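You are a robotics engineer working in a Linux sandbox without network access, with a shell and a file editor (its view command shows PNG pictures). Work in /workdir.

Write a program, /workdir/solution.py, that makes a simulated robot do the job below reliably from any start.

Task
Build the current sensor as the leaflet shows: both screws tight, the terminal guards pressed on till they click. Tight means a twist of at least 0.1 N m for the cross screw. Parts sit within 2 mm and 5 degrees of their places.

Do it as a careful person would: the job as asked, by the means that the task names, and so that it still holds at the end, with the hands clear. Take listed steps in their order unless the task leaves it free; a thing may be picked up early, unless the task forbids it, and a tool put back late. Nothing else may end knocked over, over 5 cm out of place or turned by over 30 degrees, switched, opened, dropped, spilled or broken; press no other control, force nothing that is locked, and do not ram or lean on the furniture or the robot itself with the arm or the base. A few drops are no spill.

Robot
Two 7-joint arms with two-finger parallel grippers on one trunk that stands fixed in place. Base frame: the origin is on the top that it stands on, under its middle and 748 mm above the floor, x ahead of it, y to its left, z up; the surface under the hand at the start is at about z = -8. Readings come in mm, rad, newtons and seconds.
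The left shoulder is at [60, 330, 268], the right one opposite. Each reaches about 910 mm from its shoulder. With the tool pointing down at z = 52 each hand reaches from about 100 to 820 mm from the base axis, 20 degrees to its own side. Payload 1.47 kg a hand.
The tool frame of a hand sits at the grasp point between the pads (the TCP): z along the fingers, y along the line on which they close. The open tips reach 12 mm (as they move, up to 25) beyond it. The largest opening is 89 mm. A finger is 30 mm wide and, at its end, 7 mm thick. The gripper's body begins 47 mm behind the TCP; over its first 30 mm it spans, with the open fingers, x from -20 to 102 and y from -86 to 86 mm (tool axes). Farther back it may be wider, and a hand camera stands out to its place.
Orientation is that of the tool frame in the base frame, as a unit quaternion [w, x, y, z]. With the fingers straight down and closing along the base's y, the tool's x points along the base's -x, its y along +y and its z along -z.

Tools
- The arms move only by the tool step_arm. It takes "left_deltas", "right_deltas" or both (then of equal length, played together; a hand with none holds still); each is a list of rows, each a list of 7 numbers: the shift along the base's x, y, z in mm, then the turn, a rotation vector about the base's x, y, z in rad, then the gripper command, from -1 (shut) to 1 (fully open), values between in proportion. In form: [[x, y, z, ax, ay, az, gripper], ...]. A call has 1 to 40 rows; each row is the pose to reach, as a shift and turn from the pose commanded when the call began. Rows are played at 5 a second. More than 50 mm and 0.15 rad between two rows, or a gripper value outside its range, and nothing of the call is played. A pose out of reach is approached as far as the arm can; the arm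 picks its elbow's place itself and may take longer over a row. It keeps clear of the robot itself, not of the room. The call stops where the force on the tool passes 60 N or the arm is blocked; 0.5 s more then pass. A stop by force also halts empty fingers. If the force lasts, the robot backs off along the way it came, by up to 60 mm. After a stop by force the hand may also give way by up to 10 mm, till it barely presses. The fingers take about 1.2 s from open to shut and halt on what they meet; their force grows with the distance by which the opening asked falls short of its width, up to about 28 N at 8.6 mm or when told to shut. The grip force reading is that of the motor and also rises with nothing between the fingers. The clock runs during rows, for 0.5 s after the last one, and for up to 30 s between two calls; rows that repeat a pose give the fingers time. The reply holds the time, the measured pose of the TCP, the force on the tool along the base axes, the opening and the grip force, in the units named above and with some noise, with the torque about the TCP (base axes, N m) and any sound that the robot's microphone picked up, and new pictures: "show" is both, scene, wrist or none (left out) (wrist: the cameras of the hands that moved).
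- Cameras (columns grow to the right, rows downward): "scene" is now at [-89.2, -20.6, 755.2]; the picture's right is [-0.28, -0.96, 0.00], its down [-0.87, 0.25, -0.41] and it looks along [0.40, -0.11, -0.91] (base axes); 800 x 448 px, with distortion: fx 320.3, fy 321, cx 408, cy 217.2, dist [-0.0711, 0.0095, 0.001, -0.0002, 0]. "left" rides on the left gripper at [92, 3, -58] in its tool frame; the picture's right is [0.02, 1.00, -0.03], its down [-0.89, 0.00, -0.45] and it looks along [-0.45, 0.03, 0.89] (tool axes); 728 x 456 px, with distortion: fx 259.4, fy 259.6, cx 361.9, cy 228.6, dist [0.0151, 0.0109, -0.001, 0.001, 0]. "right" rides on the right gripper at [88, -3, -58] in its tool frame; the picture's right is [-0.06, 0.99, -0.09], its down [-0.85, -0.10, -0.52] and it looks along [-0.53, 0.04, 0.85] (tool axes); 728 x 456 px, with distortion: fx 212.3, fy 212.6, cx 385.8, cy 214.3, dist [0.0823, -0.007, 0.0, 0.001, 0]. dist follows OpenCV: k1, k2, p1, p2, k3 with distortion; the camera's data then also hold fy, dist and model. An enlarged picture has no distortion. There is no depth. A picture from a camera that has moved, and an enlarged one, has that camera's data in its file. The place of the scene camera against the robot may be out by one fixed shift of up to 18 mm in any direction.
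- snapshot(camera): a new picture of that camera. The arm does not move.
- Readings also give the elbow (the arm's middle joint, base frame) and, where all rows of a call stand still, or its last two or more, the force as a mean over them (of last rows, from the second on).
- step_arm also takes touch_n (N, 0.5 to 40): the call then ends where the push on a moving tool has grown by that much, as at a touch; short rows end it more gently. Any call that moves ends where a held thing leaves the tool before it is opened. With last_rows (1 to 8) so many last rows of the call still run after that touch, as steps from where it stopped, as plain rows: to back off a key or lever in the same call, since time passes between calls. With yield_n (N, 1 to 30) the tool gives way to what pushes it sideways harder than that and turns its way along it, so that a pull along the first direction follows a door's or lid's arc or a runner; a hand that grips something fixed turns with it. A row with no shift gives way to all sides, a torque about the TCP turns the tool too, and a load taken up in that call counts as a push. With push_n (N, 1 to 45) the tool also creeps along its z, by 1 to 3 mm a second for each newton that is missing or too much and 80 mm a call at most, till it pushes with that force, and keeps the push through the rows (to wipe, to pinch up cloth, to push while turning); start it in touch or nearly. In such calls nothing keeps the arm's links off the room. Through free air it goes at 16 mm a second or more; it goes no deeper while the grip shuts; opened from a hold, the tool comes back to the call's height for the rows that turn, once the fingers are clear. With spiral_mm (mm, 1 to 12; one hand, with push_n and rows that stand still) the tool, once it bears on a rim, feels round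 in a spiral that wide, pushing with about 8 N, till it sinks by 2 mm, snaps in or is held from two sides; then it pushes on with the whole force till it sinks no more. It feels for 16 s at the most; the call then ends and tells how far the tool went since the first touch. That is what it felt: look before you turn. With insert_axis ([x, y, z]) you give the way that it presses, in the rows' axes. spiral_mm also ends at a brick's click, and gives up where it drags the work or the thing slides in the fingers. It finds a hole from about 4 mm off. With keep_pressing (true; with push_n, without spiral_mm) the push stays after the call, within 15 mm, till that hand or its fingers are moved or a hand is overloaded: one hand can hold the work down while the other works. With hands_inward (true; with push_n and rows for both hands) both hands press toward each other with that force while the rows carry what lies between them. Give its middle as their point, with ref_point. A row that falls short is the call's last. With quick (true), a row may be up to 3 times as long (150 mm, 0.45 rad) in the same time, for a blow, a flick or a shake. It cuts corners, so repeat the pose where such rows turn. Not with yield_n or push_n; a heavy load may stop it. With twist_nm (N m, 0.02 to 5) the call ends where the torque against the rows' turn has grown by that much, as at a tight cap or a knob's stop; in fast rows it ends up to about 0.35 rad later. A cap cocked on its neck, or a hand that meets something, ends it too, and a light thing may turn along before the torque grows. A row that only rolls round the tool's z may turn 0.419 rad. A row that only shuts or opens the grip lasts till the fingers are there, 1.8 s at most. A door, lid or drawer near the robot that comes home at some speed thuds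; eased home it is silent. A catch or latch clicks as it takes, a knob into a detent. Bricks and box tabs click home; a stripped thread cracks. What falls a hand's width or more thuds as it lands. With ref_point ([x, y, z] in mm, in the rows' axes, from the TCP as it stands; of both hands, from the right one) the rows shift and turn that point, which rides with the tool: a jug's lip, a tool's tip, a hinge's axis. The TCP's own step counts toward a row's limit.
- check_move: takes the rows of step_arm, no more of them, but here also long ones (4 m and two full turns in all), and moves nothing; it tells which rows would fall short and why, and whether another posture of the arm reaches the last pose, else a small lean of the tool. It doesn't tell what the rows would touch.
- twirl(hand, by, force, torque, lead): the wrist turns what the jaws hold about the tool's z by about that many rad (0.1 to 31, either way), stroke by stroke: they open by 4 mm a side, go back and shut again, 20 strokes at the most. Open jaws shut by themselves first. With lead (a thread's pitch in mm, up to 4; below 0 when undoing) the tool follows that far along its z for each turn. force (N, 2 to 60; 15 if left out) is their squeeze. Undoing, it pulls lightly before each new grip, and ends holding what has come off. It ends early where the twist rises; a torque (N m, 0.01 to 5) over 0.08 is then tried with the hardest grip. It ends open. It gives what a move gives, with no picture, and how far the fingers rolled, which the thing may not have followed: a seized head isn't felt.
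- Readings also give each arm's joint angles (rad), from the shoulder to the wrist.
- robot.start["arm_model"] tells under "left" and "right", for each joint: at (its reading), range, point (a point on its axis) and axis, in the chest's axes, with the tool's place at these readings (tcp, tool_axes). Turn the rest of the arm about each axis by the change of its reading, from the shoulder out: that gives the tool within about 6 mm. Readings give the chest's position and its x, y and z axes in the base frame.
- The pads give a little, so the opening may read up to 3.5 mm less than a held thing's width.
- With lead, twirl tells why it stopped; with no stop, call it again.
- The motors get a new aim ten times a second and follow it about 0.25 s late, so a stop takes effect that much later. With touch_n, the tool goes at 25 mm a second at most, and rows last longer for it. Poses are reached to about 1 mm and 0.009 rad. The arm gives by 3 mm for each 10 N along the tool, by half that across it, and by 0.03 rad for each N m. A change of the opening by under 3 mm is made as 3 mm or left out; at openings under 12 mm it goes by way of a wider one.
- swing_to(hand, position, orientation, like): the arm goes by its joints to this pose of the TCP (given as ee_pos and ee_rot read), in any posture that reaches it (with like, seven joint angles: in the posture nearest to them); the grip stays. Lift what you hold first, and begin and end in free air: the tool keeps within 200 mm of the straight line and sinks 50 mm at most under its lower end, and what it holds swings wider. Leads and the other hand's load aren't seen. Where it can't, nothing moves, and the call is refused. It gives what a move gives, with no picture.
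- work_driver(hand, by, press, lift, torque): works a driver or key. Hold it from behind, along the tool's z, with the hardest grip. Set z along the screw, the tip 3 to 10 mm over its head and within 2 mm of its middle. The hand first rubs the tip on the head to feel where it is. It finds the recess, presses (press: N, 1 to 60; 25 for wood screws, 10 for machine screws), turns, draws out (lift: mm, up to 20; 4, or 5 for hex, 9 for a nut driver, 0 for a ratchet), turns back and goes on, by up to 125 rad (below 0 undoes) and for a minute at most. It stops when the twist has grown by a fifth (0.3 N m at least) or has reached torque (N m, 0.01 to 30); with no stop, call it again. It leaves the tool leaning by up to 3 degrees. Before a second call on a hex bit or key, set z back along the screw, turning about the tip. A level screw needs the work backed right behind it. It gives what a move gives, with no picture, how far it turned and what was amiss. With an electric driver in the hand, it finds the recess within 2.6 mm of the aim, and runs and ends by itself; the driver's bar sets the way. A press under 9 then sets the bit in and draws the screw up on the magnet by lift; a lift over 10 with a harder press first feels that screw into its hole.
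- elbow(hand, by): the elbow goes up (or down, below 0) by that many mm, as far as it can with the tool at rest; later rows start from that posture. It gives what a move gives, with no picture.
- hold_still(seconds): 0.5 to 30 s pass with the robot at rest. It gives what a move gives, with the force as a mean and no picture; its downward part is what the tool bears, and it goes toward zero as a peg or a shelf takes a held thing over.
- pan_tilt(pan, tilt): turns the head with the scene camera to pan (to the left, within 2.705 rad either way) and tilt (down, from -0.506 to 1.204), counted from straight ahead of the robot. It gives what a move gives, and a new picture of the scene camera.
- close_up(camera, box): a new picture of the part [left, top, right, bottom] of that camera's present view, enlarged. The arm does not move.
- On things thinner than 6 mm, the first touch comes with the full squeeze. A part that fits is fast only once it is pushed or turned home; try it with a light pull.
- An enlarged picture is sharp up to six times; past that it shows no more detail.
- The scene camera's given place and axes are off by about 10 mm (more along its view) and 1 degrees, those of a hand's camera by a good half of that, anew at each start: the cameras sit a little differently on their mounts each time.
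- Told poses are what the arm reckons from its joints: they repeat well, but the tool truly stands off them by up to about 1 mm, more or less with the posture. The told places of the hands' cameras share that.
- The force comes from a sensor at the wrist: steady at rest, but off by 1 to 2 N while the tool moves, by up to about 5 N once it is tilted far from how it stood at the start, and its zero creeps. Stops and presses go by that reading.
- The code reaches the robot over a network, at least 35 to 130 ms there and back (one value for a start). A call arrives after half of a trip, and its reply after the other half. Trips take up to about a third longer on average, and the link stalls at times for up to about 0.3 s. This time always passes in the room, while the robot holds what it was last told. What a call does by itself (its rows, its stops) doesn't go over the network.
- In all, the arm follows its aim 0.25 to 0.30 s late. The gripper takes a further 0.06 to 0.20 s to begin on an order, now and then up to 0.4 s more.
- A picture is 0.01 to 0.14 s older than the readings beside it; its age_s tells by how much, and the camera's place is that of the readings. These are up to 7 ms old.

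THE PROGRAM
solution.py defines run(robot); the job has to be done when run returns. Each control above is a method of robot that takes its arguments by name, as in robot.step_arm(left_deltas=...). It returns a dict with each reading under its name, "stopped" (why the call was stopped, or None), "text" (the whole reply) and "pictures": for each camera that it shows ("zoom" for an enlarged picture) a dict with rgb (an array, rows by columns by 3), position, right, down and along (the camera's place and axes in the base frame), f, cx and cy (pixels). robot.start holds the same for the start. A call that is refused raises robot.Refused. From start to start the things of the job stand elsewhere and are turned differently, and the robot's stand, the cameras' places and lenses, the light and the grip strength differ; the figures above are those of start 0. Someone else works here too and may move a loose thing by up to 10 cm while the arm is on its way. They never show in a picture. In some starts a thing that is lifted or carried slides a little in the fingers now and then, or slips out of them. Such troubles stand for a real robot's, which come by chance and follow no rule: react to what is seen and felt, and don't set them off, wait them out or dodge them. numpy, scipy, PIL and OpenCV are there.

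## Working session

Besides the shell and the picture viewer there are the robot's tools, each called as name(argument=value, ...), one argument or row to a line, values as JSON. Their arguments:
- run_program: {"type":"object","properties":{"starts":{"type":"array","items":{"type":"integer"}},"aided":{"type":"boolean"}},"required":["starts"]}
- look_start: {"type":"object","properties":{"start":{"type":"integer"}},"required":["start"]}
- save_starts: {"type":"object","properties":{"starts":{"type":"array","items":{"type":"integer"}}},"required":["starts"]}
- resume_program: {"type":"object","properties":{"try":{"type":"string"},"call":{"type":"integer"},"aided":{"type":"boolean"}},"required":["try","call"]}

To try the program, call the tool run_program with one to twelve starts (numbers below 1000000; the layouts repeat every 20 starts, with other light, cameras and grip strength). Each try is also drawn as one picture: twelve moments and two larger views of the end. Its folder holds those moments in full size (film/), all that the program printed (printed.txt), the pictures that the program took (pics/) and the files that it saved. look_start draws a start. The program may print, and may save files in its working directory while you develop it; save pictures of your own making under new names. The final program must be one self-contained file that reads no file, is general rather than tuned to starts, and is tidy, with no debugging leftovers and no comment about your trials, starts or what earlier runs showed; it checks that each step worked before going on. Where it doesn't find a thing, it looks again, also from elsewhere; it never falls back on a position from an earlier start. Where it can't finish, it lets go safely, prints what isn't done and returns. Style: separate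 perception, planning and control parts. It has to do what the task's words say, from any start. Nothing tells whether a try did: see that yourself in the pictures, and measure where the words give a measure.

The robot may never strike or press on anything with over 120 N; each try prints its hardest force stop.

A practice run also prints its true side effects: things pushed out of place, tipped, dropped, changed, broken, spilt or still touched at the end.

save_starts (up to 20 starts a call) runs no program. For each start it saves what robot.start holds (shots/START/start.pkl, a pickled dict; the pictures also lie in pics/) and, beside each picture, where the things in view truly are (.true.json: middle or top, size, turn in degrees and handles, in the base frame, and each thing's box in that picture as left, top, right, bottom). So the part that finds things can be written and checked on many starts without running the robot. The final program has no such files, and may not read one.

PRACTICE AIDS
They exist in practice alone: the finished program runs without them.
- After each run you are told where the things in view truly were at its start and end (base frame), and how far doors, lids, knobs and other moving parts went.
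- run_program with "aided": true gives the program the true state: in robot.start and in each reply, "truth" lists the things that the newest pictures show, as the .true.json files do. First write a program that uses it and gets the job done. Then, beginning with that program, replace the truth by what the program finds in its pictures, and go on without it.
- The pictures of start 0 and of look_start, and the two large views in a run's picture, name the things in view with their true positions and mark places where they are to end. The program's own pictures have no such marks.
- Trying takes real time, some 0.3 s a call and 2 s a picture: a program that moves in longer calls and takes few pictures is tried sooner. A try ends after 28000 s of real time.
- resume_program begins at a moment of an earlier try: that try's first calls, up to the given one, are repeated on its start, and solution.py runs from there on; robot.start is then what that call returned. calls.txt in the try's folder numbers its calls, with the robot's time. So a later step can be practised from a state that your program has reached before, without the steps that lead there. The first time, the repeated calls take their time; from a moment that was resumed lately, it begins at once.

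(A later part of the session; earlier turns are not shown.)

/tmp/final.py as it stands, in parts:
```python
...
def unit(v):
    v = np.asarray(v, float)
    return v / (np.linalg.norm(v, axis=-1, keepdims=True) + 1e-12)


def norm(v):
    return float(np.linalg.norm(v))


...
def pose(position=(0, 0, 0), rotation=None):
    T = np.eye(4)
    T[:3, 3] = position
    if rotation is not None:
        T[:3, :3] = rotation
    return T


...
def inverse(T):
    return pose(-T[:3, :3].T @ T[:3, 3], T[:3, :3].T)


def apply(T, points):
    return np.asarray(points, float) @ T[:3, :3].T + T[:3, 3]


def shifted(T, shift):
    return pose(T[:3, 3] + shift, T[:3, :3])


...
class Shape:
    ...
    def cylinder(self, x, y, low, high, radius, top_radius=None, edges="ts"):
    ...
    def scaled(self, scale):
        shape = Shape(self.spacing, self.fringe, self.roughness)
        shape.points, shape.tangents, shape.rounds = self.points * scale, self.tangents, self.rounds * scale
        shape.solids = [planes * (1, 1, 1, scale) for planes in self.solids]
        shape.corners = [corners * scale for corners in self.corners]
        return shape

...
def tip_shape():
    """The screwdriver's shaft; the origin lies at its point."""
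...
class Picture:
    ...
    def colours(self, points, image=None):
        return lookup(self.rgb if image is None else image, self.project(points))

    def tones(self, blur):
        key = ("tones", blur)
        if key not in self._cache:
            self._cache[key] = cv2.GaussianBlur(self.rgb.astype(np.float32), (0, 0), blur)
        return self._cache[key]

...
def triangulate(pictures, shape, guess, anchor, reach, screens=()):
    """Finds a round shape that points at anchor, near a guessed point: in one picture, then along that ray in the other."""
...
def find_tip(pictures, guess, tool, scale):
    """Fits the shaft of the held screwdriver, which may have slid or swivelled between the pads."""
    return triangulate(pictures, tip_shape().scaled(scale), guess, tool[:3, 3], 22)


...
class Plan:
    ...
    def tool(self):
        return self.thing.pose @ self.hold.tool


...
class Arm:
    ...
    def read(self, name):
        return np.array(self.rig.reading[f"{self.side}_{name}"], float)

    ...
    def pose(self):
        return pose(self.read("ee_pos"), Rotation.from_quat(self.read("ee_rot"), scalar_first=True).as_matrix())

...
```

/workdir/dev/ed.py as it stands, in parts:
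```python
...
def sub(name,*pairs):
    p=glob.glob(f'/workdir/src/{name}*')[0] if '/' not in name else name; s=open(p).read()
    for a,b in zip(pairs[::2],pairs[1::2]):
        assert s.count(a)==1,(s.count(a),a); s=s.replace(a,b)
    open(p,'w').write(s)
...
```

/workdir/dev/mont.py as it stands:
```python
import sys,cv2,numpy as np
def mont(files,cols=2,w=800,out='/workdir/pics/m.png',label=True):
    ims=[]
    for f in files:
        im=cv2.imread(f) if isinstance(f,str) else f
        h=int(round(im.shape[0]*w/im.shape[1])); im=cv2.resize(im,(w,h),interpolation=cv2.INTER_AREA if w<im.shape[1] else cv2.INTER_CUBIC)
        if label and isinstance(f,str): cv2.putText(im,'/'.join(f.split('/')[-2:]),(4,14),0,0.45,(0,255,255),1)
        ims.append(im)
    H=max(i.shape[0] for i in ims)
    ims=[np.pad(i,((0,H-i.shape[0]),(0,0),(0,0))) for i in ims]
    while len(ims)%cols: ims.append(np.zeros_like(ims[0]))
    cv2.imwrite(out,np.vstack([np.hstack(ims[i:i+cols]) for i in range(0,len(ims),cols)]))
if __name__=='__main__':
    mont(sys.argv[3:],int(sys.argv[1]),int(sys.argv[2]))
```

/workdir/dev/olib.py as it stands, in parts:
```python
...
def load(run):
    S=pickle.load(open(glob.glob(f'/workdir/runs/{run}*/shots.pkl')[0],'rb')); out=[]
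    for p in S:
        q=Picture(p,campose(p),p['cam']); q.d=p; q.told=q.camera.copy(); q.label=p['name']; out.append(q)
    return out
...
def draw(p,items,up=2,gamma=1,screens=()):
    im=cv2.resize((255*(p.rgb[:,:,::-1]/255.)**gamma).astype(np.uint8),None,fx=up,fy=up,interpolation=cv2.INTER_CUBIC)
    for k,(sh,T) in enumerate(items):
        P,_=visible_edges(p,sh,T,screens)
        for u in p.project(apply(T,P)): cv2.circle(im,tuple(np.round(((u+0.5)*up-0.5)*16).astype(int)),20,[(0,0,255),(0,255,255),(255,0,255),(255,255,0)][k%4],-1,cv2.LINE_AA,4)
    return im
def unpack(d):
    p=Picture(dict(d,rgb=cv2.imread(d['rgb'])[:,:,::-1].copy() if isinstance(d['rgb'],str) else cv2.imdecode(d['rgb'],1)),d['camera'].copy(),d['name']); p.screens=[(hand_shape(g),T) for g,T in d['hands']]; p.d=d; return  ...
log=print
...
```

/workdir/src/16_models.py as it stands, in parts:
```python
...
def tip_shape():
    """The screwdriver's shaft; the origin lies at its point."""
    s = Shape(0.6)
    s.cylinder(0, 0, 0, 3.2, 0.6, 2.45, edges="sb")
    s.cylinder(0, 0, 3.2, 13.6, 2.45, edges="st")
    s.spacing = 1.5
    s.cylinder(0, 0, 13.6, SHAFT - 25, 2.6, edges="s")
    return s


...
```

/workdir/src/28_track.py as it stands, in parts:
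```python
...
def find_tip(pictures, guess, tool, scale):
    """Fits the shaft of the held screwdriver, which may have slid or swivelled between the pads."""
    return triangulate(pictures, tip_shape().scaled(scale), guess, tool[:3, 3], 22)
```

View /workdir/pics/m.png

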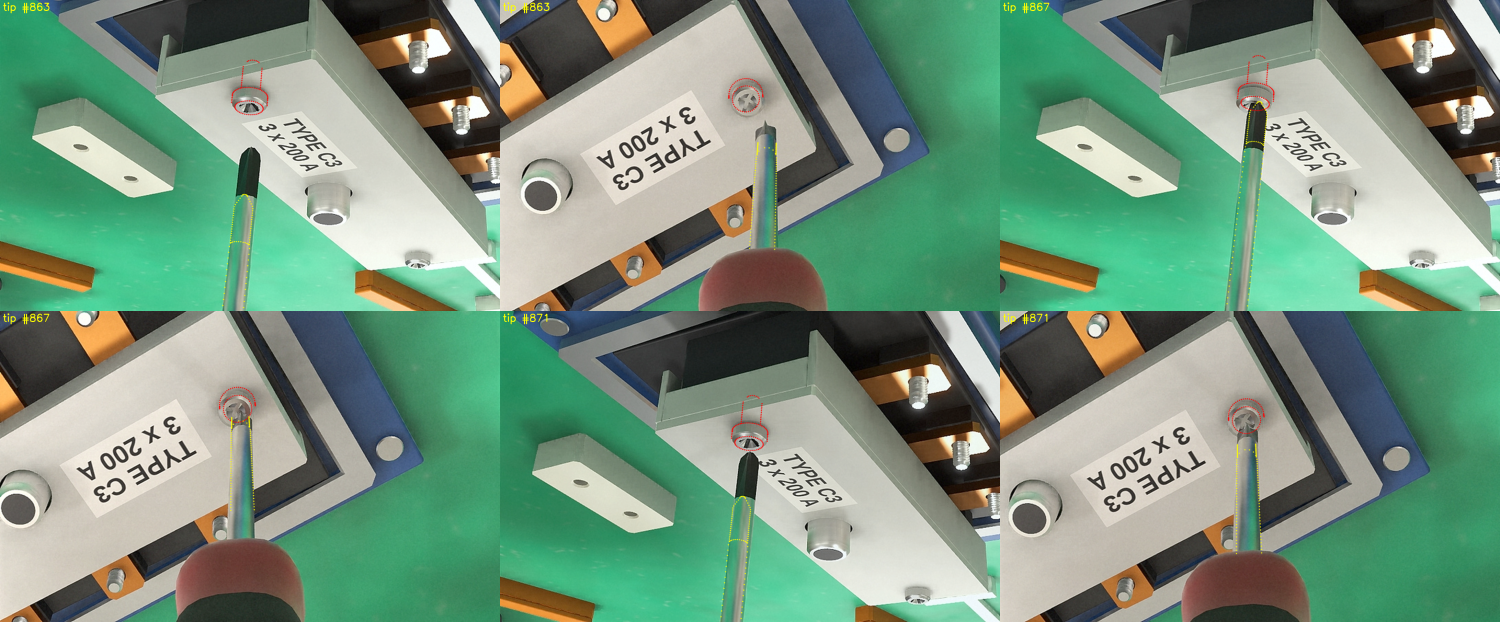

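```bash
cd /workdir; sed -n 1,140p src/20_picture.py
```

```text
# ----------------------------------------------------------------------------------------------
# Perception: pictures and the fit of edge models to them
# ----------------------------------------------------------------------------------------------

class Picture:
    """A picture with its lens and the pose of its camera."""

    DIRECTIONS = 8

    def __init__(self, data, camera, name):
        self.rgb = data["rgb"]
        self.camera = camera
        self.name = name
        self.focal = np.array([data["f"], data.get("fy", data["f"])], float)
        self.centre = np.array([data["cx"], data["cy"]], float)
        self.dist = np.array(data.get("dist", np.zeros(5)), float)
        self.size = np.array(self.rgb.shape[1::-1])
        self.screens, self.balls = [], np.zeros((0, 4))
        self._cache = {}

    @property
    def eye(self):
        return self.camera[:3, 3]

    def pixels(self, local):
        """Pixels of points given in the camera's frame; points out of sight land far outside."""
        depth = local[..., 2:]
        p = local[..., :2] / np.maximum(depth, 1e-3)
        if self.dist.any():
            k1, k2, p1, p2, k3 = self.dist
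            x, y = p[..., :1], p[..., 1:]
            r2 = np.minimum(x * x + y * y, 5.0)
            p = p * (1 + r2 * (k1 + r2 * (k2 + r2 * k3))) + (r2 < 5) * np.concatenate(
                [2 * p1 * x * y + p2 * (r2 + 2 * x * x), p1 * (r2 + 2 * y * y) + 2 * p2 * x * y], -1)
        return np.where(depth > 1, np.clip(p * self.focal + self.centre, -1e4, 1e4), -1e4)

    def project(self, points):
        return self.pixels(apply(inverse(self.camera), points))

    def contains(self, pixels, margin=0):
        return ((pixels >= margin) & (pixels <= self.size - 1 - margin)).all(-1)

    def rays(self, pixels):
        p = (np.asarray(pixels, float) - self.centre) / self.focal
        if self.dist.any():
            p = cv2.undistortPoints(p.reshape(-1, 1, 2), np.eye(3), self.dist).reshape(p.shape)
        return unit(np.concatenate([p, np.ones_like(p[..., :1])], -1)) @ self.camera[:3, :3].T

    def at_height(self, pixels, z):
        rays = self.rays(pixels)
        return self.eye + rays * (z - self.eye[2]) / np.minimum(rays[..., 2:], -1e-3)

    def density(self, point):
        """Pixels for each mm at that point."""
        return self.focal[0] / max(apply(inverse(self.camera), point)[2], 20.0)

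    def spread(self, point, length):
        """A length at that point in pixels, rounded to one of a few steps."""
        return min((2, 3, 4, 6, 9, 13), key=lambda n: abs(n - length * self.density(point)))

    def colours(self, points, image=None):
        return lookup(self.rgb if image is None else image, self.project(points))

    def tones(self, blur):
        key = ("tones", blur)
        if key not in self._cache:
            self._cache[key] = cv2.GaussianBlur(self.rgb.astype(np.float32), (0, 0), blur)
        return self._cache[key]

    def edge_maps(self, spread):
        """For each direction of a normal, how clearly an edge runs within spread pixels (0 to 1)."""
        key = ("edges", spread)
        if key not in self._cache:
            tones = self.tones(1.0)
            level = np.sqrt(tones.mean(2) + 20) / 12
            gx, gy = (cv2.Sobel(tones, cv2.CV_32F, *d, scale=1 / 8) for d in ((1, 0), (0, 1)))
            xx, yy, xy = (gx * gx).sum(2), (gy * gy).sum(2), (gx * gy).sum(2)
            power = (xx + yy) / level ** 2
            strength = power / (power + 25 + 6 * np.median(power[::4, ::4]))
            angle = np.arctan2(2 * xy, xx - yy)
            disc = cv2.getStructuringElement(cv2.MORPH_ELLIPSE, (spread // 2 * 2 + 1,) * 2)
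            maps = []
            for k in range(self.DIRECTIONS):
                match = np.maximum(np.cos(angle - np.float32(2 * np.pi * k / self.DIRECTIONS)), 0) ** 3
                maps.append(cv2.GaussianBlur(cv2.dilate(strength * match, disc), (0, 0), 0.3 + spread / 2))
            self._cache[key] = np.stack(maps)
        return self._cache[key]

    def cropped(self, points, margin):
        """The part of the picture round these points."""
        pixels, rim = self.project(points), margin * self.density(np.mean(points, 0))
        low = np.clip(pixels.min(0) - rim, 0, self.size - 16).astype(int)
        high = np.clip(pixels.max(0) + rim, low + 16, self.size).astype(int)
        (f, fy), (cx, cy) = self.focal, self.centre - low
        data = dict(rgb=self.rgb[low[1]:high[1], low[0]:high[0]], f=f, fy=fy, cx=cx, cy=cy, dist=self.dist)
        part = Picture(data, self.camera, self.name)
        part.screens = self.screens
        return part


def pieced(tiles, whole):
    """Joins enlarged pictures taken from one place, each as bright as it is in the whole view."""
    f = np.median([t.focal[0] for t in tiles])
    low = np.floor(np.min([-t.centre / t.focal * f for t in tiles], 0))
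    size = np.ceil(np.max([(t.size - t.centre) / t.focal * f for t in tiles], 0) - low).astype(int)
    rgb = np.zeros((size[1], size[0], 3), np.uint8)
    for t in tiles:
        ratio = f / t.focal
        warp = np.column_stack([np.diag(ratio), -t.centre * ratio - low])
        probes = np.array(list(itertools.product(np.linspace(0.05, 0.95, 20), repeat=2))) * t.size
        gain = np.median((whole.colours(t.eye + 1e3 * t.rays(probes)) + 1.0) / (lookup(t.rgb, probes) + 1.0), 0)
        evened = np.clip(t.rgb * gain.astype(np.float32), 1, 255).astype(np.uint8)
        cv2.warpAffine(evened, warp, size.tolist(), rgb, cv2.INTER_LINEAR, cv2.BORDER_TRANSPARENT)
    joined = Picture(dict(rgb=rgb, f=f, cx=-low[0], cy=-low[1]), whole.camera, whole.name)
    joined.screens, joined.balls = whole.screens, whole.balls
    return joined


def lookup(image, pixels):
    """The image's values at these pixels, interpolated."""
    flat = np.asarray(pixels, np.float32).reshape(-1, 2)
    padded = np.zeros((len(flat) // 1024 + 1, 1024, 2), np.float32)
    padded.reshape(-1, 2)[:len(flat)] = flat
    values = cv2.remap(image, padded, None, cv2.INTER_LINEAR, borderMode=cv2.BORDER_REPLICATE)
    return values.reshape(-1, *image.shape[2:])[:len(flat)].reshape(*np.shape(pixels)[:-1], *image.shape[2:])


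def unscreened(picture, points, screens=()):
    """Which points the camera sees past the hands and past the screens, given as (shape, pose)."""
    seen = picture.contains(picture.project(points), 3)
    for shape, T in [*picture.screens, *screens]:
        back = inverse(T)
        seen[seen] = ~shape.hides(apply(back, points[seen]), apply(back, picture.eye), shape.fringe)
    return seen


def visible_edges(picture, shape, T, screens=()):
    """The edge samples of a shape at pose T that the picture shows: their places and pixel normals."""
    eye = apply(inverse(T), picture.eye)
    points, tangents = shape.edges(eye)
```

```bash
cd /workdir; sed -n 140,280p src/20_picture.py
```

```text
    points, tangents = shape.edges(eye)
    seen = ~shape.hides(points, eye, -0.06)
    seen[seen] = unscreened(picture, apply(T, points[seen]), screens)
    seen &= np.abs((unit(points - eye) * tangents).sum(1)) < 0.96
    points, tangents = points[seen], tangents[seen]
    along = unit(picture.project(apply(T, points + 0.1 * tangents)) - picture.project(apply(T, points)))
    return points, along @ np.array([[0.0, 1.0], [-1.0, 0.0]])


def edge_candidates(picture, pixels, normals, reach, count=4):
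    """The clearest colour steps along each normal: their offsets in pixels and their clarity (0 to 1)."""
    step = max(reach / 20, 0.5)
    blur = 0.7 if step < 0.8 else 1.0 if step < 1.6 else 2.0
    offsets = np.arange(-np.ceil(reach / step) - 2, np.ceil(reach / step) + 3) * step
    across = np.stack([-normals[:, 1], normals[:, 0]], 1)
    line = pixels[:, None] + offsets[:, None] * normals[:, None]
    profile = np.mean([lookup(picture.tones(blur), line + k * across[:, None]) for k in (-1.5, 0, 1.5)], 0)
    slope = np.linalg.norm(profile[:, 2:] - profile[:, :-2], axis=2) / (2 * step)
    before, here, after = slope[:, :-2], slope[:, 1:-1], slope[:, 2:]
    contrast = here * np.hypot(blur, 0.8) / np.sqrt(profile[:, 2:-2].mean(2) + 20)
    peaks = np.where((here > before) & (here >= after) & picture.contains(line[:, 2:-2], 1), contrast, 0)
    exact = offsets[2:-2] + step * np.clip(0.5 * (before - after) / np.minimum(before - 2 * here + after, -1e-6), -1, 1)
    best = np.argsort(-peaks, 1)[:, :count]
    peaks = np.take_along_axis(peaks, best, 1)
    clarity = peaks ** 2 / (peaks ** 2 + 0.4 ** 2) * np.sqrt(peaks / (peaks[:, :1] + 1e-9))
    return np.take_along_axis(exact, best, 1), np.where(peaks > 0.12, clarity, 0)


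class Sighting:
    """The edge samples of one shape in one picture, each with the colour steps found near it."""

    def __init__(self, picture, shape, T, reach, screens=()):
        self.picture = picture
        self.points, self.normals = visible_edges(picture, shape, T, screens)
        self.density = picture.density(apply(T, self.points.mean(0) if len(self.points) else np.zeros(3)))
        self.pixels = picture.project(apply(T, self.points))
        self.offsets, self.clarity = edge_candidates(picture, self.pixels, self.normals,
                                                     max(reach * self.density, 2.5))

    def moved(self, local):
        """How far the samples lie from where they were, along their normals, in pixels."""
        return ((self.picture.pixels(local) - self.pixels) * self.normals).sum(1)

    def match(self, moved, tolerance):
        """For each sample the way to the likeliest colour step in pixels, and the trust in it."""
        gaps = self.offsets - moved[:, None]
        trust = self.clarity * np.exp(-0.5 * (gaps / max(tolerance * self.density, 0.8)) ** 2)
        best = trust.argmax(1)[:, None]
        return np.take_along_axis(gaps, best, 1)[:, 0], np.take_along_axis(trust, best, 1)[:, 0]


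def settle(sightings, model, x, sigma, tolerance):
    """Gauss-Newton steps on x (prior: 0, give or take sigma); model(x) gives each sighting's camera points."""
    moved = [s.moved(p) for s, p in zip(sightings, model(x))]
    free = np.flatnonzero(sigma > 0)
    columns = []
    for i in free:
        nudge = np.eye(len(x))[i] * sigma[i] * 1e-3
        columns.append(np.concatenate([s.moved(p) - m for s, p, m in zip(sightings, model(x + nudge), moved)]) * 1e3)
    J = np.stack(columns, 1)
    cuts = np.cumsum([len(m) for m in moved])[:-1]
    start, change = x[free] / sigma[free], np.zeros(len(free))
    for width in tolerance * np.array([1.6, 1.3, 1.0, 1.0]):
        gaps, weights = [], []
        for s, m, d in zip(sightings, moved, np.split(J @ change, cuts)):
            gap, trust = s.match(m + d, width)
            gaps.append(gap)
            weights.append(trust / (1 + (max(width, 0.2) * s.density) ** 2))
        weighted = J.T * np.concatenate(weights)
        information = weighted @ J + np.eye(len(free))
        change += np.linalg.solve(information, weighted @ np.concatenate(gaps) - start - change)
    x = x.copy()
    x[free] += change * sigma[free]
    return x


def nudged(T, x):
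    """Pose T shifted by x[:3] and turned by x[3:6], in its own axes."""
    return T @ pose(x[:3], rot(x[3:6]))


class Fit:
    """A pose found in pictures, with the share of the model's edges that they confirm.

    The merit compares fits to the same pictures: one that explains more edges counts for more.
    """

    def __init__(self, T, share, samples):
        self.pose, self.support, self.merit = T, share, share + 0.25 * np.log(samples + 1)


def best_supported(fits):
    return max(fits, key=lambda fit: fit.support)


def likeliest(fits):
    return max(fits, key=lambda fit: fit.merit)


def support(sightings, points, tolerance):
    """The share of the edges that the pictures confirm; edges of rare directions count for more."""
    trust = np.concatenate([s.match(s.moved(p), tolerance)[1] for s, p in zip(sightings, points)])
    bins = []
    for k, s in enumerate(sightings):
        directions = (s.normals @ (1, 1j)) ** 2
        bins.append(4 * k + np.round(np.angle(directions * directions.sum().conjugate()) / QUARTER).astype(int) % 4)
    bins = np.concatenate(bins)
    weights = (np.bincount(bins)[bins] + 8.0) ** -0.5
    return float(trust @ weights / max(weights.sum(), 4))


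def fit_pose(pictures, shape, prior, sigma, reach=2.0, screens=(), frame=None):
    """Refines a pose; sigma tells how far it may be off along and about the axes of frame (else: of the base)."""
    frame = pose(apply(prior, shape.bounds.mean(0))) if frame is None else frame
    inside, x = inverse(frame) @ prior, np.zeros(6)
    while True:
        sightings = [Sighting(p, shape, nudged(frame, x) @ inside, reach, screens) for p in pictures]

        def model(x):
            return [apply(inverse(s.picture.camera) @ nudged(frame, x) @ inside, s.points) for s in sightings]

        x = settle(sightings, model, x, np.asarray(sigma, float), reach / 3)
        if reach <= 0.6:
            break
        reach = max(reach * 0.55, 0.6)
    return Fit(nudged(frame, x) @ inside, support(sightings, model(x), shape.roughness), sum(len(s.points) for s in sightings))


def edge_scores(picture, shape, T, offsets, spread, screens=()):
    """How well the shape's edges match the picture when they are shifted by each of these pixel offsets."""
    points, normals = visible_edges(picture, shape, T, screens)
    if len(points) < 12:
        return np.zeros(len(offsets))
    thin = len(points) // 250 + 1
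    pixels, offsets = np.round(picture.project(apply(T, points[::thin]))).astype(int), np.round(offsets).astype(int)
    bins = np.round(np.arctan2(normals[::thin, 1], normals[::thin, 0]) / np.pi * Picture.DIRECTIONS).astype(int)
    columns, rows = (np.clip(pixels[:, k, None] + offsets[:, k], 0, picture.size[k] - 1) for k in (0, 1))
    return picture.edge_maps(spread)[bins[:, None] % Picture.DIRECTIONS, rows, columns].mean(0)


def best_shift(picture, shape, T, reach, screens=(), spread=2):
```

```bash
cd /workdir; cat > dev/t29.py <<'E'
# straightened strips along the driver shaft
exec(open('/workdir/dev/olib.py').read())
ims=[]
for run in sorted(glob.glob('/workdir/runs/035_*')+glob.glob('/workdir/runs/042_*')):
    try: D=[d for d in pickle.load(open(f'{run}/kept.pkl','rb')) if d['label']=='tip']
    except Exception as e: continue
    if not D: continue
    pickle.dump(D[:40],open('/tmp/tip_%s.pkl'%run[-12:],'wb'))
    side=D[0::2]; print(run[-12:],len(side))
    for d in side[:1]+side[2:3]+side[-2:-1]:
        p=unpack(d); T=d['more'][0][1]; across=unit(np.cross(T[:3,2],p.eye-T[:3,3]))
        P=T[:3,3]+np.arange(-25,45,0.2)[:,None,None]*T[:3,2]+np.arange(-5,5,0.2)[None,:,None]*across
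        im=p.colours(P)[...,::-1].copy(); im[125,:8]=(0,255,255); im[125+68,:8]=(0,255,255); ims.append(im)
n=len(ims); h=(n+1)//2
rows=[np.hstack(ims[:h]),np.hstack(ims[h:]+[0*ims[0]]*(2*h-n))]
cv2.imwrite('/workdir/pics/m.png',np.vstack(rows))
E
python3 dev/t29.py
```

```text
035_start120 9
035_start121 10
035_start122 8
035_start125 9
035_start127 36
035_start129 7
035_start146 11
042_start134 16
042_start135 7
042_start138 8
042_start139 29
042_start143 25
042_start148 9
042_start152 96
042_start164 9
042_start190 7
```

View /workdir/pics/m.png

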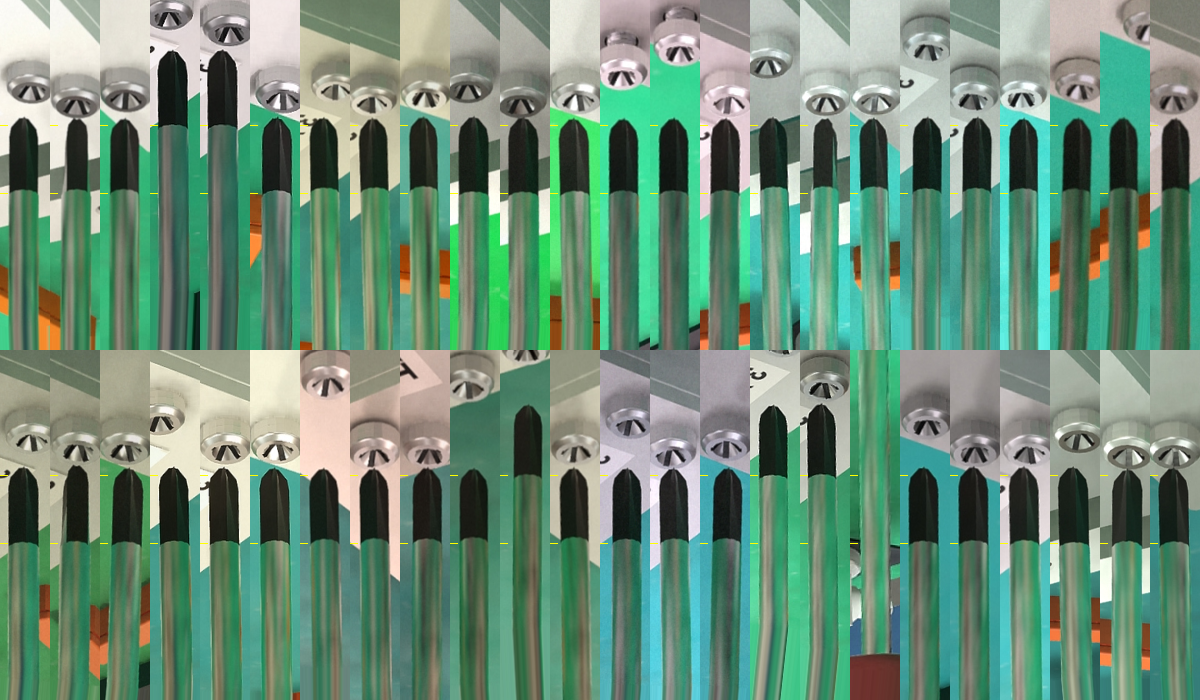

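```bash
cd /workdir; cat dev/ed.py; cat > /tmp/e.py <<'E'
from ed import *
sub('28_track','''    """Fits the shaft of the held screwdriver, which may have slid or swivelled between the pads."""
    return triangulate(pictures, tip_shape().scaled(scale), guess, tool[:3, 3], 22)
''','''    """Fits the shaft of the held screwdriver, which may have slid or swivelled; its black end tells where it stops."""
    shape = tip_shape().scaled(scale)
    T = triangulate(pictures, shape, guess, tool[:3, 3], 22).pose
    across = unit(np.cross(T[:3, 2], pictures[0].eye - T[:3, 3]))

    def blackness(point):
        end = point + np.outer(np.arange(2, 13, 0.5), T[:3, 2])
        strips = np.array([end, end + 11.5 * T[:3, 2], end + 4 * across, end - 4 * across])
        return np.log(pictures[0].colours(strips).mean(2) + 10).mean(1) @ (-3, 2, 0.5, 0.5)

    point = max(apply(T, np.outer(np.arange(-24, 24, 0.5), EZ)), key=blackness)
    return triangulate(pictures, shape, point, tool[:3, 3], 4)
''')
E
cd dev; PYTHONPATH=. python3 /tmp/e.py; cd ..; cat > dev/t30.py <<'E'
# tip regression
exec(open('/workdir/dev/olib.py').read())
ims=[]
for f in sorted(glob.glob('/tmp/tip_*.pkl')):
    D=pickle.load(open(f,'rb')); run='/workdir/runs/'+f[9:-4]; scale=pickle.load(open(sorted(glob.glob(f'{run}/state_*'))[0],'rb'))['scale']
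    out=[]
    for a,b in list(zip(D[0::2],D[1::2]))[:(5 if '152' in f else 14)]:
        P=[unpack(a),unpack(b)]; T=a['more'][0][1]; tool=pose(T[:3,3]+168*T[:3,2])
        fit=find_tip(P,T[:3,3]+np.random.normal(0,3,3),tool,scale); d=(inverse(T)@fit.pose)[:3,3]
        out.append('%.1f/%.1f(%.2f)'%(norm(d[:2]),d[2],fit.support))
        if abs(d[2])>1.5:
            p=P[0]; T=fit.pose; across=unit(np.cross(T[:3,2],p.eye-T[:3,3]))
            Q=T[:3,3]+np.arange(-25,45,0.2)[:,None,None]*T[:3,2]+np.arange(-5,5,0.2)[None,:,None]*across
            im=p.colours(Q)[...,::-1].copy(); im[125,:8]=(0,255,255); im[125+68,:8]=(0,255,255); ims.append(im)
    print(f[9:-4],*out)
cv2.imwrite('/workdir/pics/m.png',np.hstack(ims))
E
python3 dev/t30.py
```

```text
import glob
def sub(name,*pairs):
    p=glob.glob(f'/workdir/src/{name}*')[0] if '/' not in name else name; s=open(p).read()
    for a,b in zip(pairs[::2],pairs[1::2]):
        assert s.count(a)==1,(s.count(a),a); s=s.replace(a,b)
    open(p,'w').write(s)
def cut(name,a,b,new=''):
    p=glob.glob(f'/workdir/src/{name}*')[0] if '/' not in name else name; s=open(p).read()
    i=s.index(a); j=s.index(b,i+1) if b else len(s); open(p,'w').write(s[:i]+new+s[j:])
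035_start120 0.8/0.0(0.64) 0.8/0.0(0.64) 0.0/-0.0(0.59) 0.1/0.0(0.62) 0.2/-0.0(0.64) 2.0/-0.6(0.67) 0.0/-0.0(0.61) 0.3/0.0(0.63) 0.8/0.0(0.63)
035_start121 0.2/-13.4(0.68) 0.0/0.0(0.63) 0.9/-13.0(0.62) 0.1/-0.0(0.61) 0.9/-0.4(0.62) 0.2/-0.0(0.68) 0.8/-0.0(0.69) 1.0/-0.1(0.67) 0.7/0.1(0.67) 0.0/-0.0(0.71)
035_start122 0.1/0.0(0.62) 0.2/0.0(0.66) 0.0/0.0(0.70) 0.1/-0.0(0.60) 0.3/-0.1(0.67) 0.0/0.0(0.66) 0.0/-0.0(0.65) 0.1/0.0(0.65)
035_start125 0.1/-0.0(0.61) 0.1/0.0(0.66) 0.0/0.0(0.67) 0.1/0.0(0.66) 0.1/0.0(0.70) 0.2/0.0(0.66) 0.0/0.0(0.65) 0.0/-0.0(0.62) 0.0/0.0(0.71)
035_start127 0.0/-0.0(0.62) 0.0/0.0(0.63) 0.8/0.0(0.61) 0.0/0.0(0.63) 0.0/-0.0(0.61) 0.8/0.0(0.61) 0.7/0.3(0.63) 0.0/0.0(0.64) 0.0/-0.0(0.63) 0.0/0.0(0.65) 0.1/0.0(0.64) 0.9/0.0(0.60) 0.6/0.0(0.58) 0.1/0.0(0.64)
035_start129 0.0/0.0(0.66) 0.1/-0.1(0.66) 0.0/-0.0(0.71) 0.0/0.0(0.66) 0.1/0.0(0.68) 0.0/0.0(0.65) 0.1/-0.0(0.62)
035_start146 0.0/0.0(0.62) 0.0/0.0(0.63) 0.1/-0.0(0.64) 0.1/-0.0(0.63) 0.5/-0.0(0.59) 0.0/0.0(0.65) 0.4/-0.1(0.61) 1.0/0.0(0.63) 0.3/-0.0(0.64) 0.9/0.0(0.61) 0.0/0.0(0.60)
042_start134 0.8/0.2(0.63) 0.6/-0.0(0.66) 1.2/0.2(0.60) 0.6/0.0(0.67) 0.0/-0.0(0.65) 0.2/-0.0(0.66) 0.0/-0.0(0.63) 0.5/-0.1(0.65) 0.3/0.1(0.66) 0.0/-0.0(0.62) 0.0/-0.0(0.63) 0.0/0.0(0.63) 0.7/-0.2(0.62) 0.0/0.0(0.62)
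042_start135 0.0/0.0(0.66) 0.1/-0.0(0.63) 0.1/-0.0(0.66) 0.9/-0.0(0.60) 0.0/-0.0(0.64) 0.0/-0.0(0.62) 0.1/-0.0(0.61)
042_start138 0.1/0.0(0.65) 0.2/-0.0(0.63) 0.0/-0.0(0.65) 0.0/0.0(0.73) 0.9/0.0(0.61) 0.1/-0.0(0.63) 0.6/0.1(0.63) 0.1/-0.0(0.66)
042_start139 0.0/0.0(0.63) 0.0/-0.0(0.62) 0.1/0.0(0.64) 0.3/-0.0(0.60) 0.1/-0.0(0.61) 0.1/0.0(0.64) 0.1/0.0(0.64) 1.0/-0.3(0.58) 0.0/0.0(0.60) 0.1/0.0(0.64) 0.0/-0.0(0.61) 0.3/0.0(0.61) 0.0/-0.0(0.62) 0.2/0.0(0.63)
042_start143 0.0/0.0(0.63) 0.0/0.0(0.68) 1.0/-12.5(0.65) 0.0/0.0(0.67) 0.0/-0.0(0.65) 0.0/0.0(0.65) 0.2/-0.1(0.71) 0.6/-0.0(0.65) 0.0/0.0(0.64) 0.5/0.0(0.63) 0.1/0.0(0.63) 0.5/-0.0(0.65) 0.0/0.0(0.62) 0.3/1.3(0.67)
042_start148 0.7/0.0(0.61) 0.1/0.0(0.64) 0.0/0.0(0.65) 0.2/0.0(0.61) 4.2/-1.9(0.64) 0.7/-0.0(0.65) 0.3/-0.1(0.66) 0.0/-0.0(0.67) 0.0/0.0(0.68)
042_start152 0.1/-12.8(0.69) 1.0/2.2(0.68) 1.2/-12.5(0.64) 0.6/-12.7(0.66) 1.1/-20.9(0.64)
042_start164 0.8/0.2(0.67) 0.1/-0.0(0.69) 0.5/0.1(0.66) 0.2/0.0(0.71) 1.0/0.0(0.60) 0.1/-0.0(0.60) 0.0/-0.0(0.64) 0.0/0.0(0.60) 0.0/0.0(0.68)
042_start190 0.0/0.0(0.65) 0.0/-0.0(0.71) 0.7/-0.1(0.60) 0.0/-0.0(0.67) 0.0/0.0(0.64) 0.0/0.0(0.68) 0.1/0.0(0.65)
```

```bash
cd /workdir; cat > dev/t31.py <<'E'
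exec(open('/workdir/dev/olib.py').read())
for f in sorted(glob.glob('/tmp/tip_*.pkl')):
    D=pickle.load(open(f,'rb')); run='/workdir/runs/'+f[9:-4]; scale=pickle.load(open(sorted(glob.glob(f'{run}/state_*'))[0],'rb'))['scale']
    out=[]
    for a,b in list(zip(D[0::2],D[1::2]))[:5]:
        P=[unpack(a),unpack(b)]; T=a['more'][0][1]; tool=pose(T[:3,3]+168*T[:3,2])
        T=find_tip(P,T[:3,3],tool,scale).pose; p=P[0]; across=unit(np.cross(T[:3,2],p.eye-T[:3,3])); row=[]
        xs=np.arange(-4.5,4.5,0.05)
        for h in (0,1,2,3,7,11,18,26):
            Q=T[:3,3]+(h+np.arange(-1,1.01,0.2)*(1 if h>5 else 0.1))[:,None,None]*T[:3,2]+xs[None,:,None]*across
            g=np.linalg.norm(np.gradient(p.colours(Q,p.tones(0.7)),axis=1),axis=2).mean(0); n=len(xs)//2
            row.append(xs[n+g[n:].argmax()]-xs[g[:n].argmax()])
        hs=np.arange(-5,20,0.05); g=np.gradient(np.log(p.colours(T[:3,3]+hs[:,None]*T[:3,2],p.tones(0.7)).mean(1)+10))
        row+=[hs[g[:200].argmin()],hs[200+g[200:].argmax()]]
        out.append(row)
    print(f[9:-4],round(scale,3),np.median(out,0).round(2))
E
python3 dev/t31.py; grep -n "def driver_shape" -A14 src/16_models.py; grep -n "def cylinder" -A30 src/15_shape.py
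```

```text
035_start120 1.017 [ 3.85  5.    5.55  5.65  5.75  5.7   5.95  5.85 -1.1  12.7 ]
035_start121 1.042 [ 4.5   5.45  5.85  5.9   5.85  5.95  5.9   5.7  -1.45 12.95]
035_start122 0.984 [ 3.95  4.95  5.4   5.6   5.6   5.6   5.8   3.8  -1.15 12.25]
035_start125 1.049 [ 4.1   5.3   5.7   5.95  5.95  6.    6.15  6.1  -1.3  13.15]
035_start127 1.033 [ 3.7   5.1   5.5   5.8   5.8   5.8   6.05  6.05 -1.05 12.9 ]
035_start129 0.98 [ 3.75  5.05  5.45  5.65  5.55  5.55  5.8   5.75 -1.1  12.15]
035_start146 1.006 [ 3.95  5.2   5.65  5.75  5.7   5.75  5.55  5.65 -1.25 12.45]
042_start134 1.0 [ 3.4   4.9   5.25  5.55  5.55  5.55  5.9   5.85 -1.05 12.45]
042_start135 1.059 [ 3.9   5.25  5.7   5.95  6.    6.    5.7   6.1  -1.3  13.15]
042_start138 1.038 [ 3.85  5.15  5.8   5.9   5.9   5.85  5.7   5.95 -1.3  13.  ]
042_start139 1.02 [ 3.7   5.1   5.5   5.85  5.75  5.7   5.65  5.55 -1.05 12.6 ]
042_start143 0.99 [ 3.55  4.95  5.4   5.7   5.6   5.6   5.2   5.75 -1.25 12.3 ]
042_start148 1.009 [ 3.8   5.1   5.45  5.7   5.7   5.7   5.45  5.7  -1.1  12.45]
042_start152 0.996 [ 3.75  5.    5.45  5.7   5.65  5.65  5.75  5.4  -1.35 12.3 ]
042_start164 1.042 [ 3.8   5.15  5.6   5.85  5.85  5.9   6.    6.05 -1.1  13.  ]
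042_start190 1.058 [ 4.15  5.35  5.8   5.95  6.    6.    6.05  5.   -1.35 13.3 ]
127:def driver_shape():
128-    """The origin lies at the handle's front end, z points from the tip to the handle, which is flatter along x."""
129-    s = Shape(2.0, roughness=1.0)
130-    profile = [(2, 11.0), (7, 12.2), (17, 11.2), (24, 11.6), (44, 14.8), (64, 15.4), (88, 15.5), (97, 12.5), (102, 5.0)]
131-    for (low, radius), (high, top_radius) in zip(profile, profile[1:]):
132-        s.cylinder(0, 0, low, high, radius, top_radius, "st" if high == 24 else "s")
133-    s.circle(0, 0, 85.5, 15.6)
134-    s.cylinder(0, 0, -SHAFT, 2, 2.6, edges="s")
135-    s.corners = [corners * (0.92, 1, 1) for corners in s.corners]
136-    return s
137-
138-
139-def tip_shape():
140-    """The screwdriver's shaft; the origin lies at its point."""
141-    s = Shape(0.6)
52:    def cylinder(self, x, y, low, high, radius, top_radius=None, edges="ts"):
53-        top_radius = radius if top_radius is None else top_radius
54-        self.solid([*lifted(disc(x, y, radius), low), *lifted(disc(x, y, top_radius), high)])
55-        if "t" in edges:
56-            self.circle(x, y, high, top_radius)
57-        if "b" in edges:
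58-            self.circle(x, y, low, radius)
59-        if "s" in edges:
60-            a, b = np.array([x, y, low, radius]), np.array([x, y, high, top_radius])
61-            self.rounds = np.vstack([self.rounds, a + self._fractions(high - low, 2)[:, None] * (b - a)])
62-
63-    def scaled(self, scale):
64-        shape = Shape(self.spacing, self.fringe, self.roughness)
65-        shape.points, shape.tangents, shape.rounds = self.points * scale, self.tangents, self.rounds * scale
66-        shape.solids = [planes * (1, 1, 1, scale) for planes in self.solids]
67-        shape.corners = [corners * scale for corners in self.corners]
68-        return shape
69-
70-    def joined(self, other, T):
71-        """This shape together with another one, which has the pose T in it."""
72-        shape = self.scaled(1.0)
73-        shape._add(apply(T, other.points), other.tangents @ T[:3, :3].T)
74-        for corners in other.corners:
75-            shape.solid(apply(T, corners))
76-        return shape
77-
78-    @functools.cached_property
79-    def bounds(self):
80-        corners = np.vstack(self.corners)
81-        return np.array([corners.min(0), corners.max(0)])
82-
```

```bash
cd /workdir; cat > /tmp/e.py <<'E'
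from ed import *
sub('16_models','''    s.cylinder(0, 0, 0, 3.2, 0.6, 2.45, edges="sb")
    s.cylinder(0, 0, 3.2, 13.6, 2.45, edges="st")
    s.spacing = 1.5
    s.cylinder(0, 0, 13.6, SHAFT - 25, 2.6, edges="s")
''','''    s.cylinder(0, 0, 0, 1.6, 0.7, 2.3, edges="sb")
    s.cylinder(0, 0, 1.6, 3.6, 2.3, 2.83, edges="s")
    s.cylinder(0, 0, 3.6, 14.5, 2.83, edges="st")
    s.spacing = 1.5
    s.cylinder(0, 0, 14.5, SHAFT - 25, 2.95, edges="s")
''','s.cylinder(0, 0, -SHAFT, 2, 2.6, edges="s")','s.cylinder(0, 0, -SHAFT, 2, 2.95, edges="s")')
sub('28_track','np.arange(2, 13, 0.5)','np.arange(2.5, 13.5, 0.5)')
E
cd dev; PYTHONPATH=. python3 /tmp/e.py; cd ..; cat > dev/t30.py <<'E'
# tip regression: spread over random guesses
exec(open('/workdir/dev/olib.py').read())
for f in sorted(glob.glob('/tmp/tip_*.pkl')):
    D=pickle.load(open(f,'rb')); run='/workdir/runs/'+f[9:-4]; scale=pickle.load(open(sorted(glob.glob(f'{run}/state_*'))[0],'rb'))['scale']
    out=[]
    for a,b in list(zip(D[0::2],D[1::2]))[:(5 if '152' in f else 8)]:
        P=[unpack(a),unpack(b)]; T=a['more'][0][1]; tool=pose(T[:3,3]+168*T[:3,2])
        fits=[find_tip(P,T[:3,3]+np.random.normal(0,3,3),shifted(tool,np.random.normal(0,1,3)),scale) for _ in range(4)]; d=np.array([(inverse(T)@fit.pose)[:3,3] for fit in fits])
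        out.append('%.1f~%.1f/%.1f(%.2f)'%(norm(d.mean(0)[:2]),np.ptp(d,axis=0).max(),d[:,2].mean(),np.mean([f.support for f in fits])))
    print(f[13:-4],*out)
E
python3 dev/t30.py
```

```text
start120 0.6~0.0/-0.7(0.85) 0.7~0.0/-0.6(0.81) 0.8~9.7/1.8(0.73) 0.6~0.0/-0.9(0.81) 0.6~0.0/-0.9(0.82) 1.6~0.1/-1.7(0.91) 0.6~0.0/-0.9(0.80) 0.4~0.0/-0.9(0.82)
start121 0.6~36.9/-5.1(0.81) 0.4~0.0/-0.8(0.83) 1.0~0.0/-14.0(0.87) 0.5~0.0/-0.7(0.87) 2.2~0.2/-1.7(0.88) 0.8~0.0/-1.0(0.87) 0.5~0.0/-0.9(0.89) 0.6~0.0/-1.0(0.89)
start122 0.4~0.0/-0.8(0.88) 0.4~0.0/-0.8(0.85) 0.7~0.0/-0.8(0.86) 0.6~0.2/-0.6(0.86) 0.4~0.0/-0.7(0.90) 0.5~0.0/-0.8(0.91) 0.7~0.0/-0.7(0.89) 0.5~0.2/-1.0(0.72)
start125 0.6~0.0/-0.8(0.85) 0.8~0.0/-0.6(0.81) 0.7~0.0/-0.6(0.81) 0.8~0.0/-0.6(0.82) 1.4~0.2/-1.4(0.72) 0.8~0.0/-0.9(0.89) 0.7~0.0/-0.9(0.85) 0.7~0.0/-0.9(0.85)
start127 0.7~0.0/-0.9(0.88) 0.6~0.0/-0.9(0.90) 0.6~0.0/-1.0(0.85) 0.6~0.0/-0.9(0.89) 0.7~0.0/-1.0(0.88) 0.6~0.0/-1.0(0.90) 0.4~0.0/-0.8(0.87) 0.6~0.0/-0.9(0.89)
start129 0.8~0.0/-0.6(0.84) 0.7~0.0/-0.6(0.82) 0.6~0.1/-1.0(0.80) 0.5~0.2/-0.9(0.80) 0.5~0.0/-0.6(0.82) 0.6~0.0/-0.5(0.83) 0.6~0.0/-0.9(0.87)
start146 0.6~0.0/-0.6(0.90) 0.7~0.0/-0.7(0.88) 0.6~0.0/-0.6(0.88) 0.7~0.0/-0.6(0.88) 0.6~0.0/-0.7(0.90) 0.8~0.0/-0.7(0.88) 0.3~1.5/-0.7(0.70) 0.6~0.0/-0.9(0.88)
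start134 0.6~0.0/-0.6(0.91) 0.5~0.0/-0.9(0.92) 0.5~0.0/-0.7(0.88) 0.6~0.0/-0.9(0.91) 0.6~0.0/-0.8(0.92) 0.5~0.0/-0.9(0.92) 0.5~0.0/-0.6(0.89) 0.6~0.0/-0.9(0.92)
start135 0.5~0.0/-1.0(0.84) 0.6~0.0/-0.8(0.82) 1.1~1.3/-0.6(0.71) 0.7~0.0/-0.9(0.82) 0.8~0.0/-0.9(0.81) 0.8~0.0/-0.9(0.81) 0.7~2.3/-1.2(0.66)
start138 0.4~0.0/-0.8(0.77) 0.6~0.0/-0.9(0.78) 0.5~0.0/-0.9(0.78) 0.5~0.0/-1.1(0.74) 0.7~0.0/-0.8(0.84) 0.7~0.0/-0.9(0.85) 0.6~0.0/-0.8(0.85) 0.2~0.8/-0.7(0.63)
start139 0.6~0.0/-0.9(0.84) 0.6~0.0/-1.0(0.83) 0.5~0.0/-0.9(0.84) 0.4~0.0/-0.9(0.85) 0.6~0.0/-0.9(0.83) 0.6~0.0/-0.9(0.84) 0.6~0.0/-0.9(0.85) 0.4~0.0/-0.9(0.83)
start143 0.5~0.0/-0.9(0.86) 0.6~0.0/-0.8(0.79) 0.6~0.0/-13.4(0.84) 0.4~0.0/-0.8(0.81) 0.4~0.0/-0.8(0.81) 0.4~0.0/-0.8(0.79) 0.4~0.2/-0.5(0.72) 0.7~0.0/-0.6(0.84)
start148 0.4~0.0/-0.8(0.78) 0.4~0.0/-0.8(0.79) 0.5~0.0/-0.8(0.81) 0.4~0.0/-0.8(0.79) 7.3~1.2/-3.5(0.71) 0.4~0.0/-0.9(0.86) 0.4~0.0/-0.9(0.87) 0.6~0.0/-0.9(0.86)
start152 0.7~0.0/-13.6(0.87) 0.6~0.0/1.4(0.83) 1.0~0.0/-13.3(0.82) 0.4~0.0/-13.5(0.81) 0.9~13.4/-15.1(0.78)
start164 0.5~0.0/-0.6(0.92) 0.5~0.0/-1.0(0.91) 0.5~0.0/-0.9(0.93) 0.7~0.1/-1.1(0.83) 0.6~0.2/-0.9(0.83) 0.6~0.0/-0.9(0.85) 0.5~0.0/-0.6(0.84) 0.7~0.0/-0.6(0.83)
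start190 0.8~0.0/-0.7(0.81) 0.7~0.1/-0.7(0.78) 0.9~0.2/-1.1(0.81) 0.7~0.0/-1.0(0.84) 0.5~0.0/-0.9(0.82) 0.6~0.0/-0.9(0.85) 0.6~0.0/-0.9(0.86)
```

```bash
cd /workdir; cat > /tmp/e.py <<'E'
from ed import *
sub('28_track','''    point = max(apply(T, np.outer(np.arange(-24, 24, 0.5), EZ)), key=blackness)
    return triangulate(pictures, shape, point, tool[:3, 3], 4)
''','''    heights = apply(inverse(T), guess)[2] + np.arange(-28, 28, 0.5)
    return triangulate(pictures, shape, max(apply(T, np.outer(heights, EZ)), key=blackness), tool[:3, 3], 6)
''')
E
cd dev; PYTHONPATH=. python3 /tmp/e.py; cd ..; python3 dev/t30.py | tr ' ' '\n' | grep -n "start\|~[1-9]" | tr '\n' ' '; cat > /tmp/v.py <<'E'
exec(open('/workdir/dev/olib.py').read())
ims=[]
for f,i in (('035_start120',2),('042_start148',4),('042_start135',6)):
    D=pickle.load(open(f'/tmp/tip_{f}.pkl','rb')); run='/workdir/runs/'+f; scale=pickle.load(open(sorted(glob.glob(f'{run}/state_*'))[0],'rb'))['scale']
    a,b=D[2*i:2*i+2]; P=[unpack(a),unpack(b)]; T=a['more'][0][1]; tool=pose(T[:3,3]+168*T[:3,2])
    fit=find_tip(P,T[:3,3],tool,scale)
    ims+=[draw(p,[(tip_shape().scaled(scale),fit.pose)],2,0.8) for p in P]
mont(ims,2,560)
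E
python3 /tmp/v.py
```

```text
1:start120 10:start121 19:start122 28:start125 37:start127 46:start129 54:start146 61:0.7~6.2/2.5(0.70) 63:start134 72:start135 75:1.0~1.3/-0.6(0.72) 79:0.6~7.1/0.6(0.65) 80:start138 89:start139 98:start143 107:start148 112:4.1~7.3/-2.4(0.79) 116:start152 122:start164 131:start190 
```

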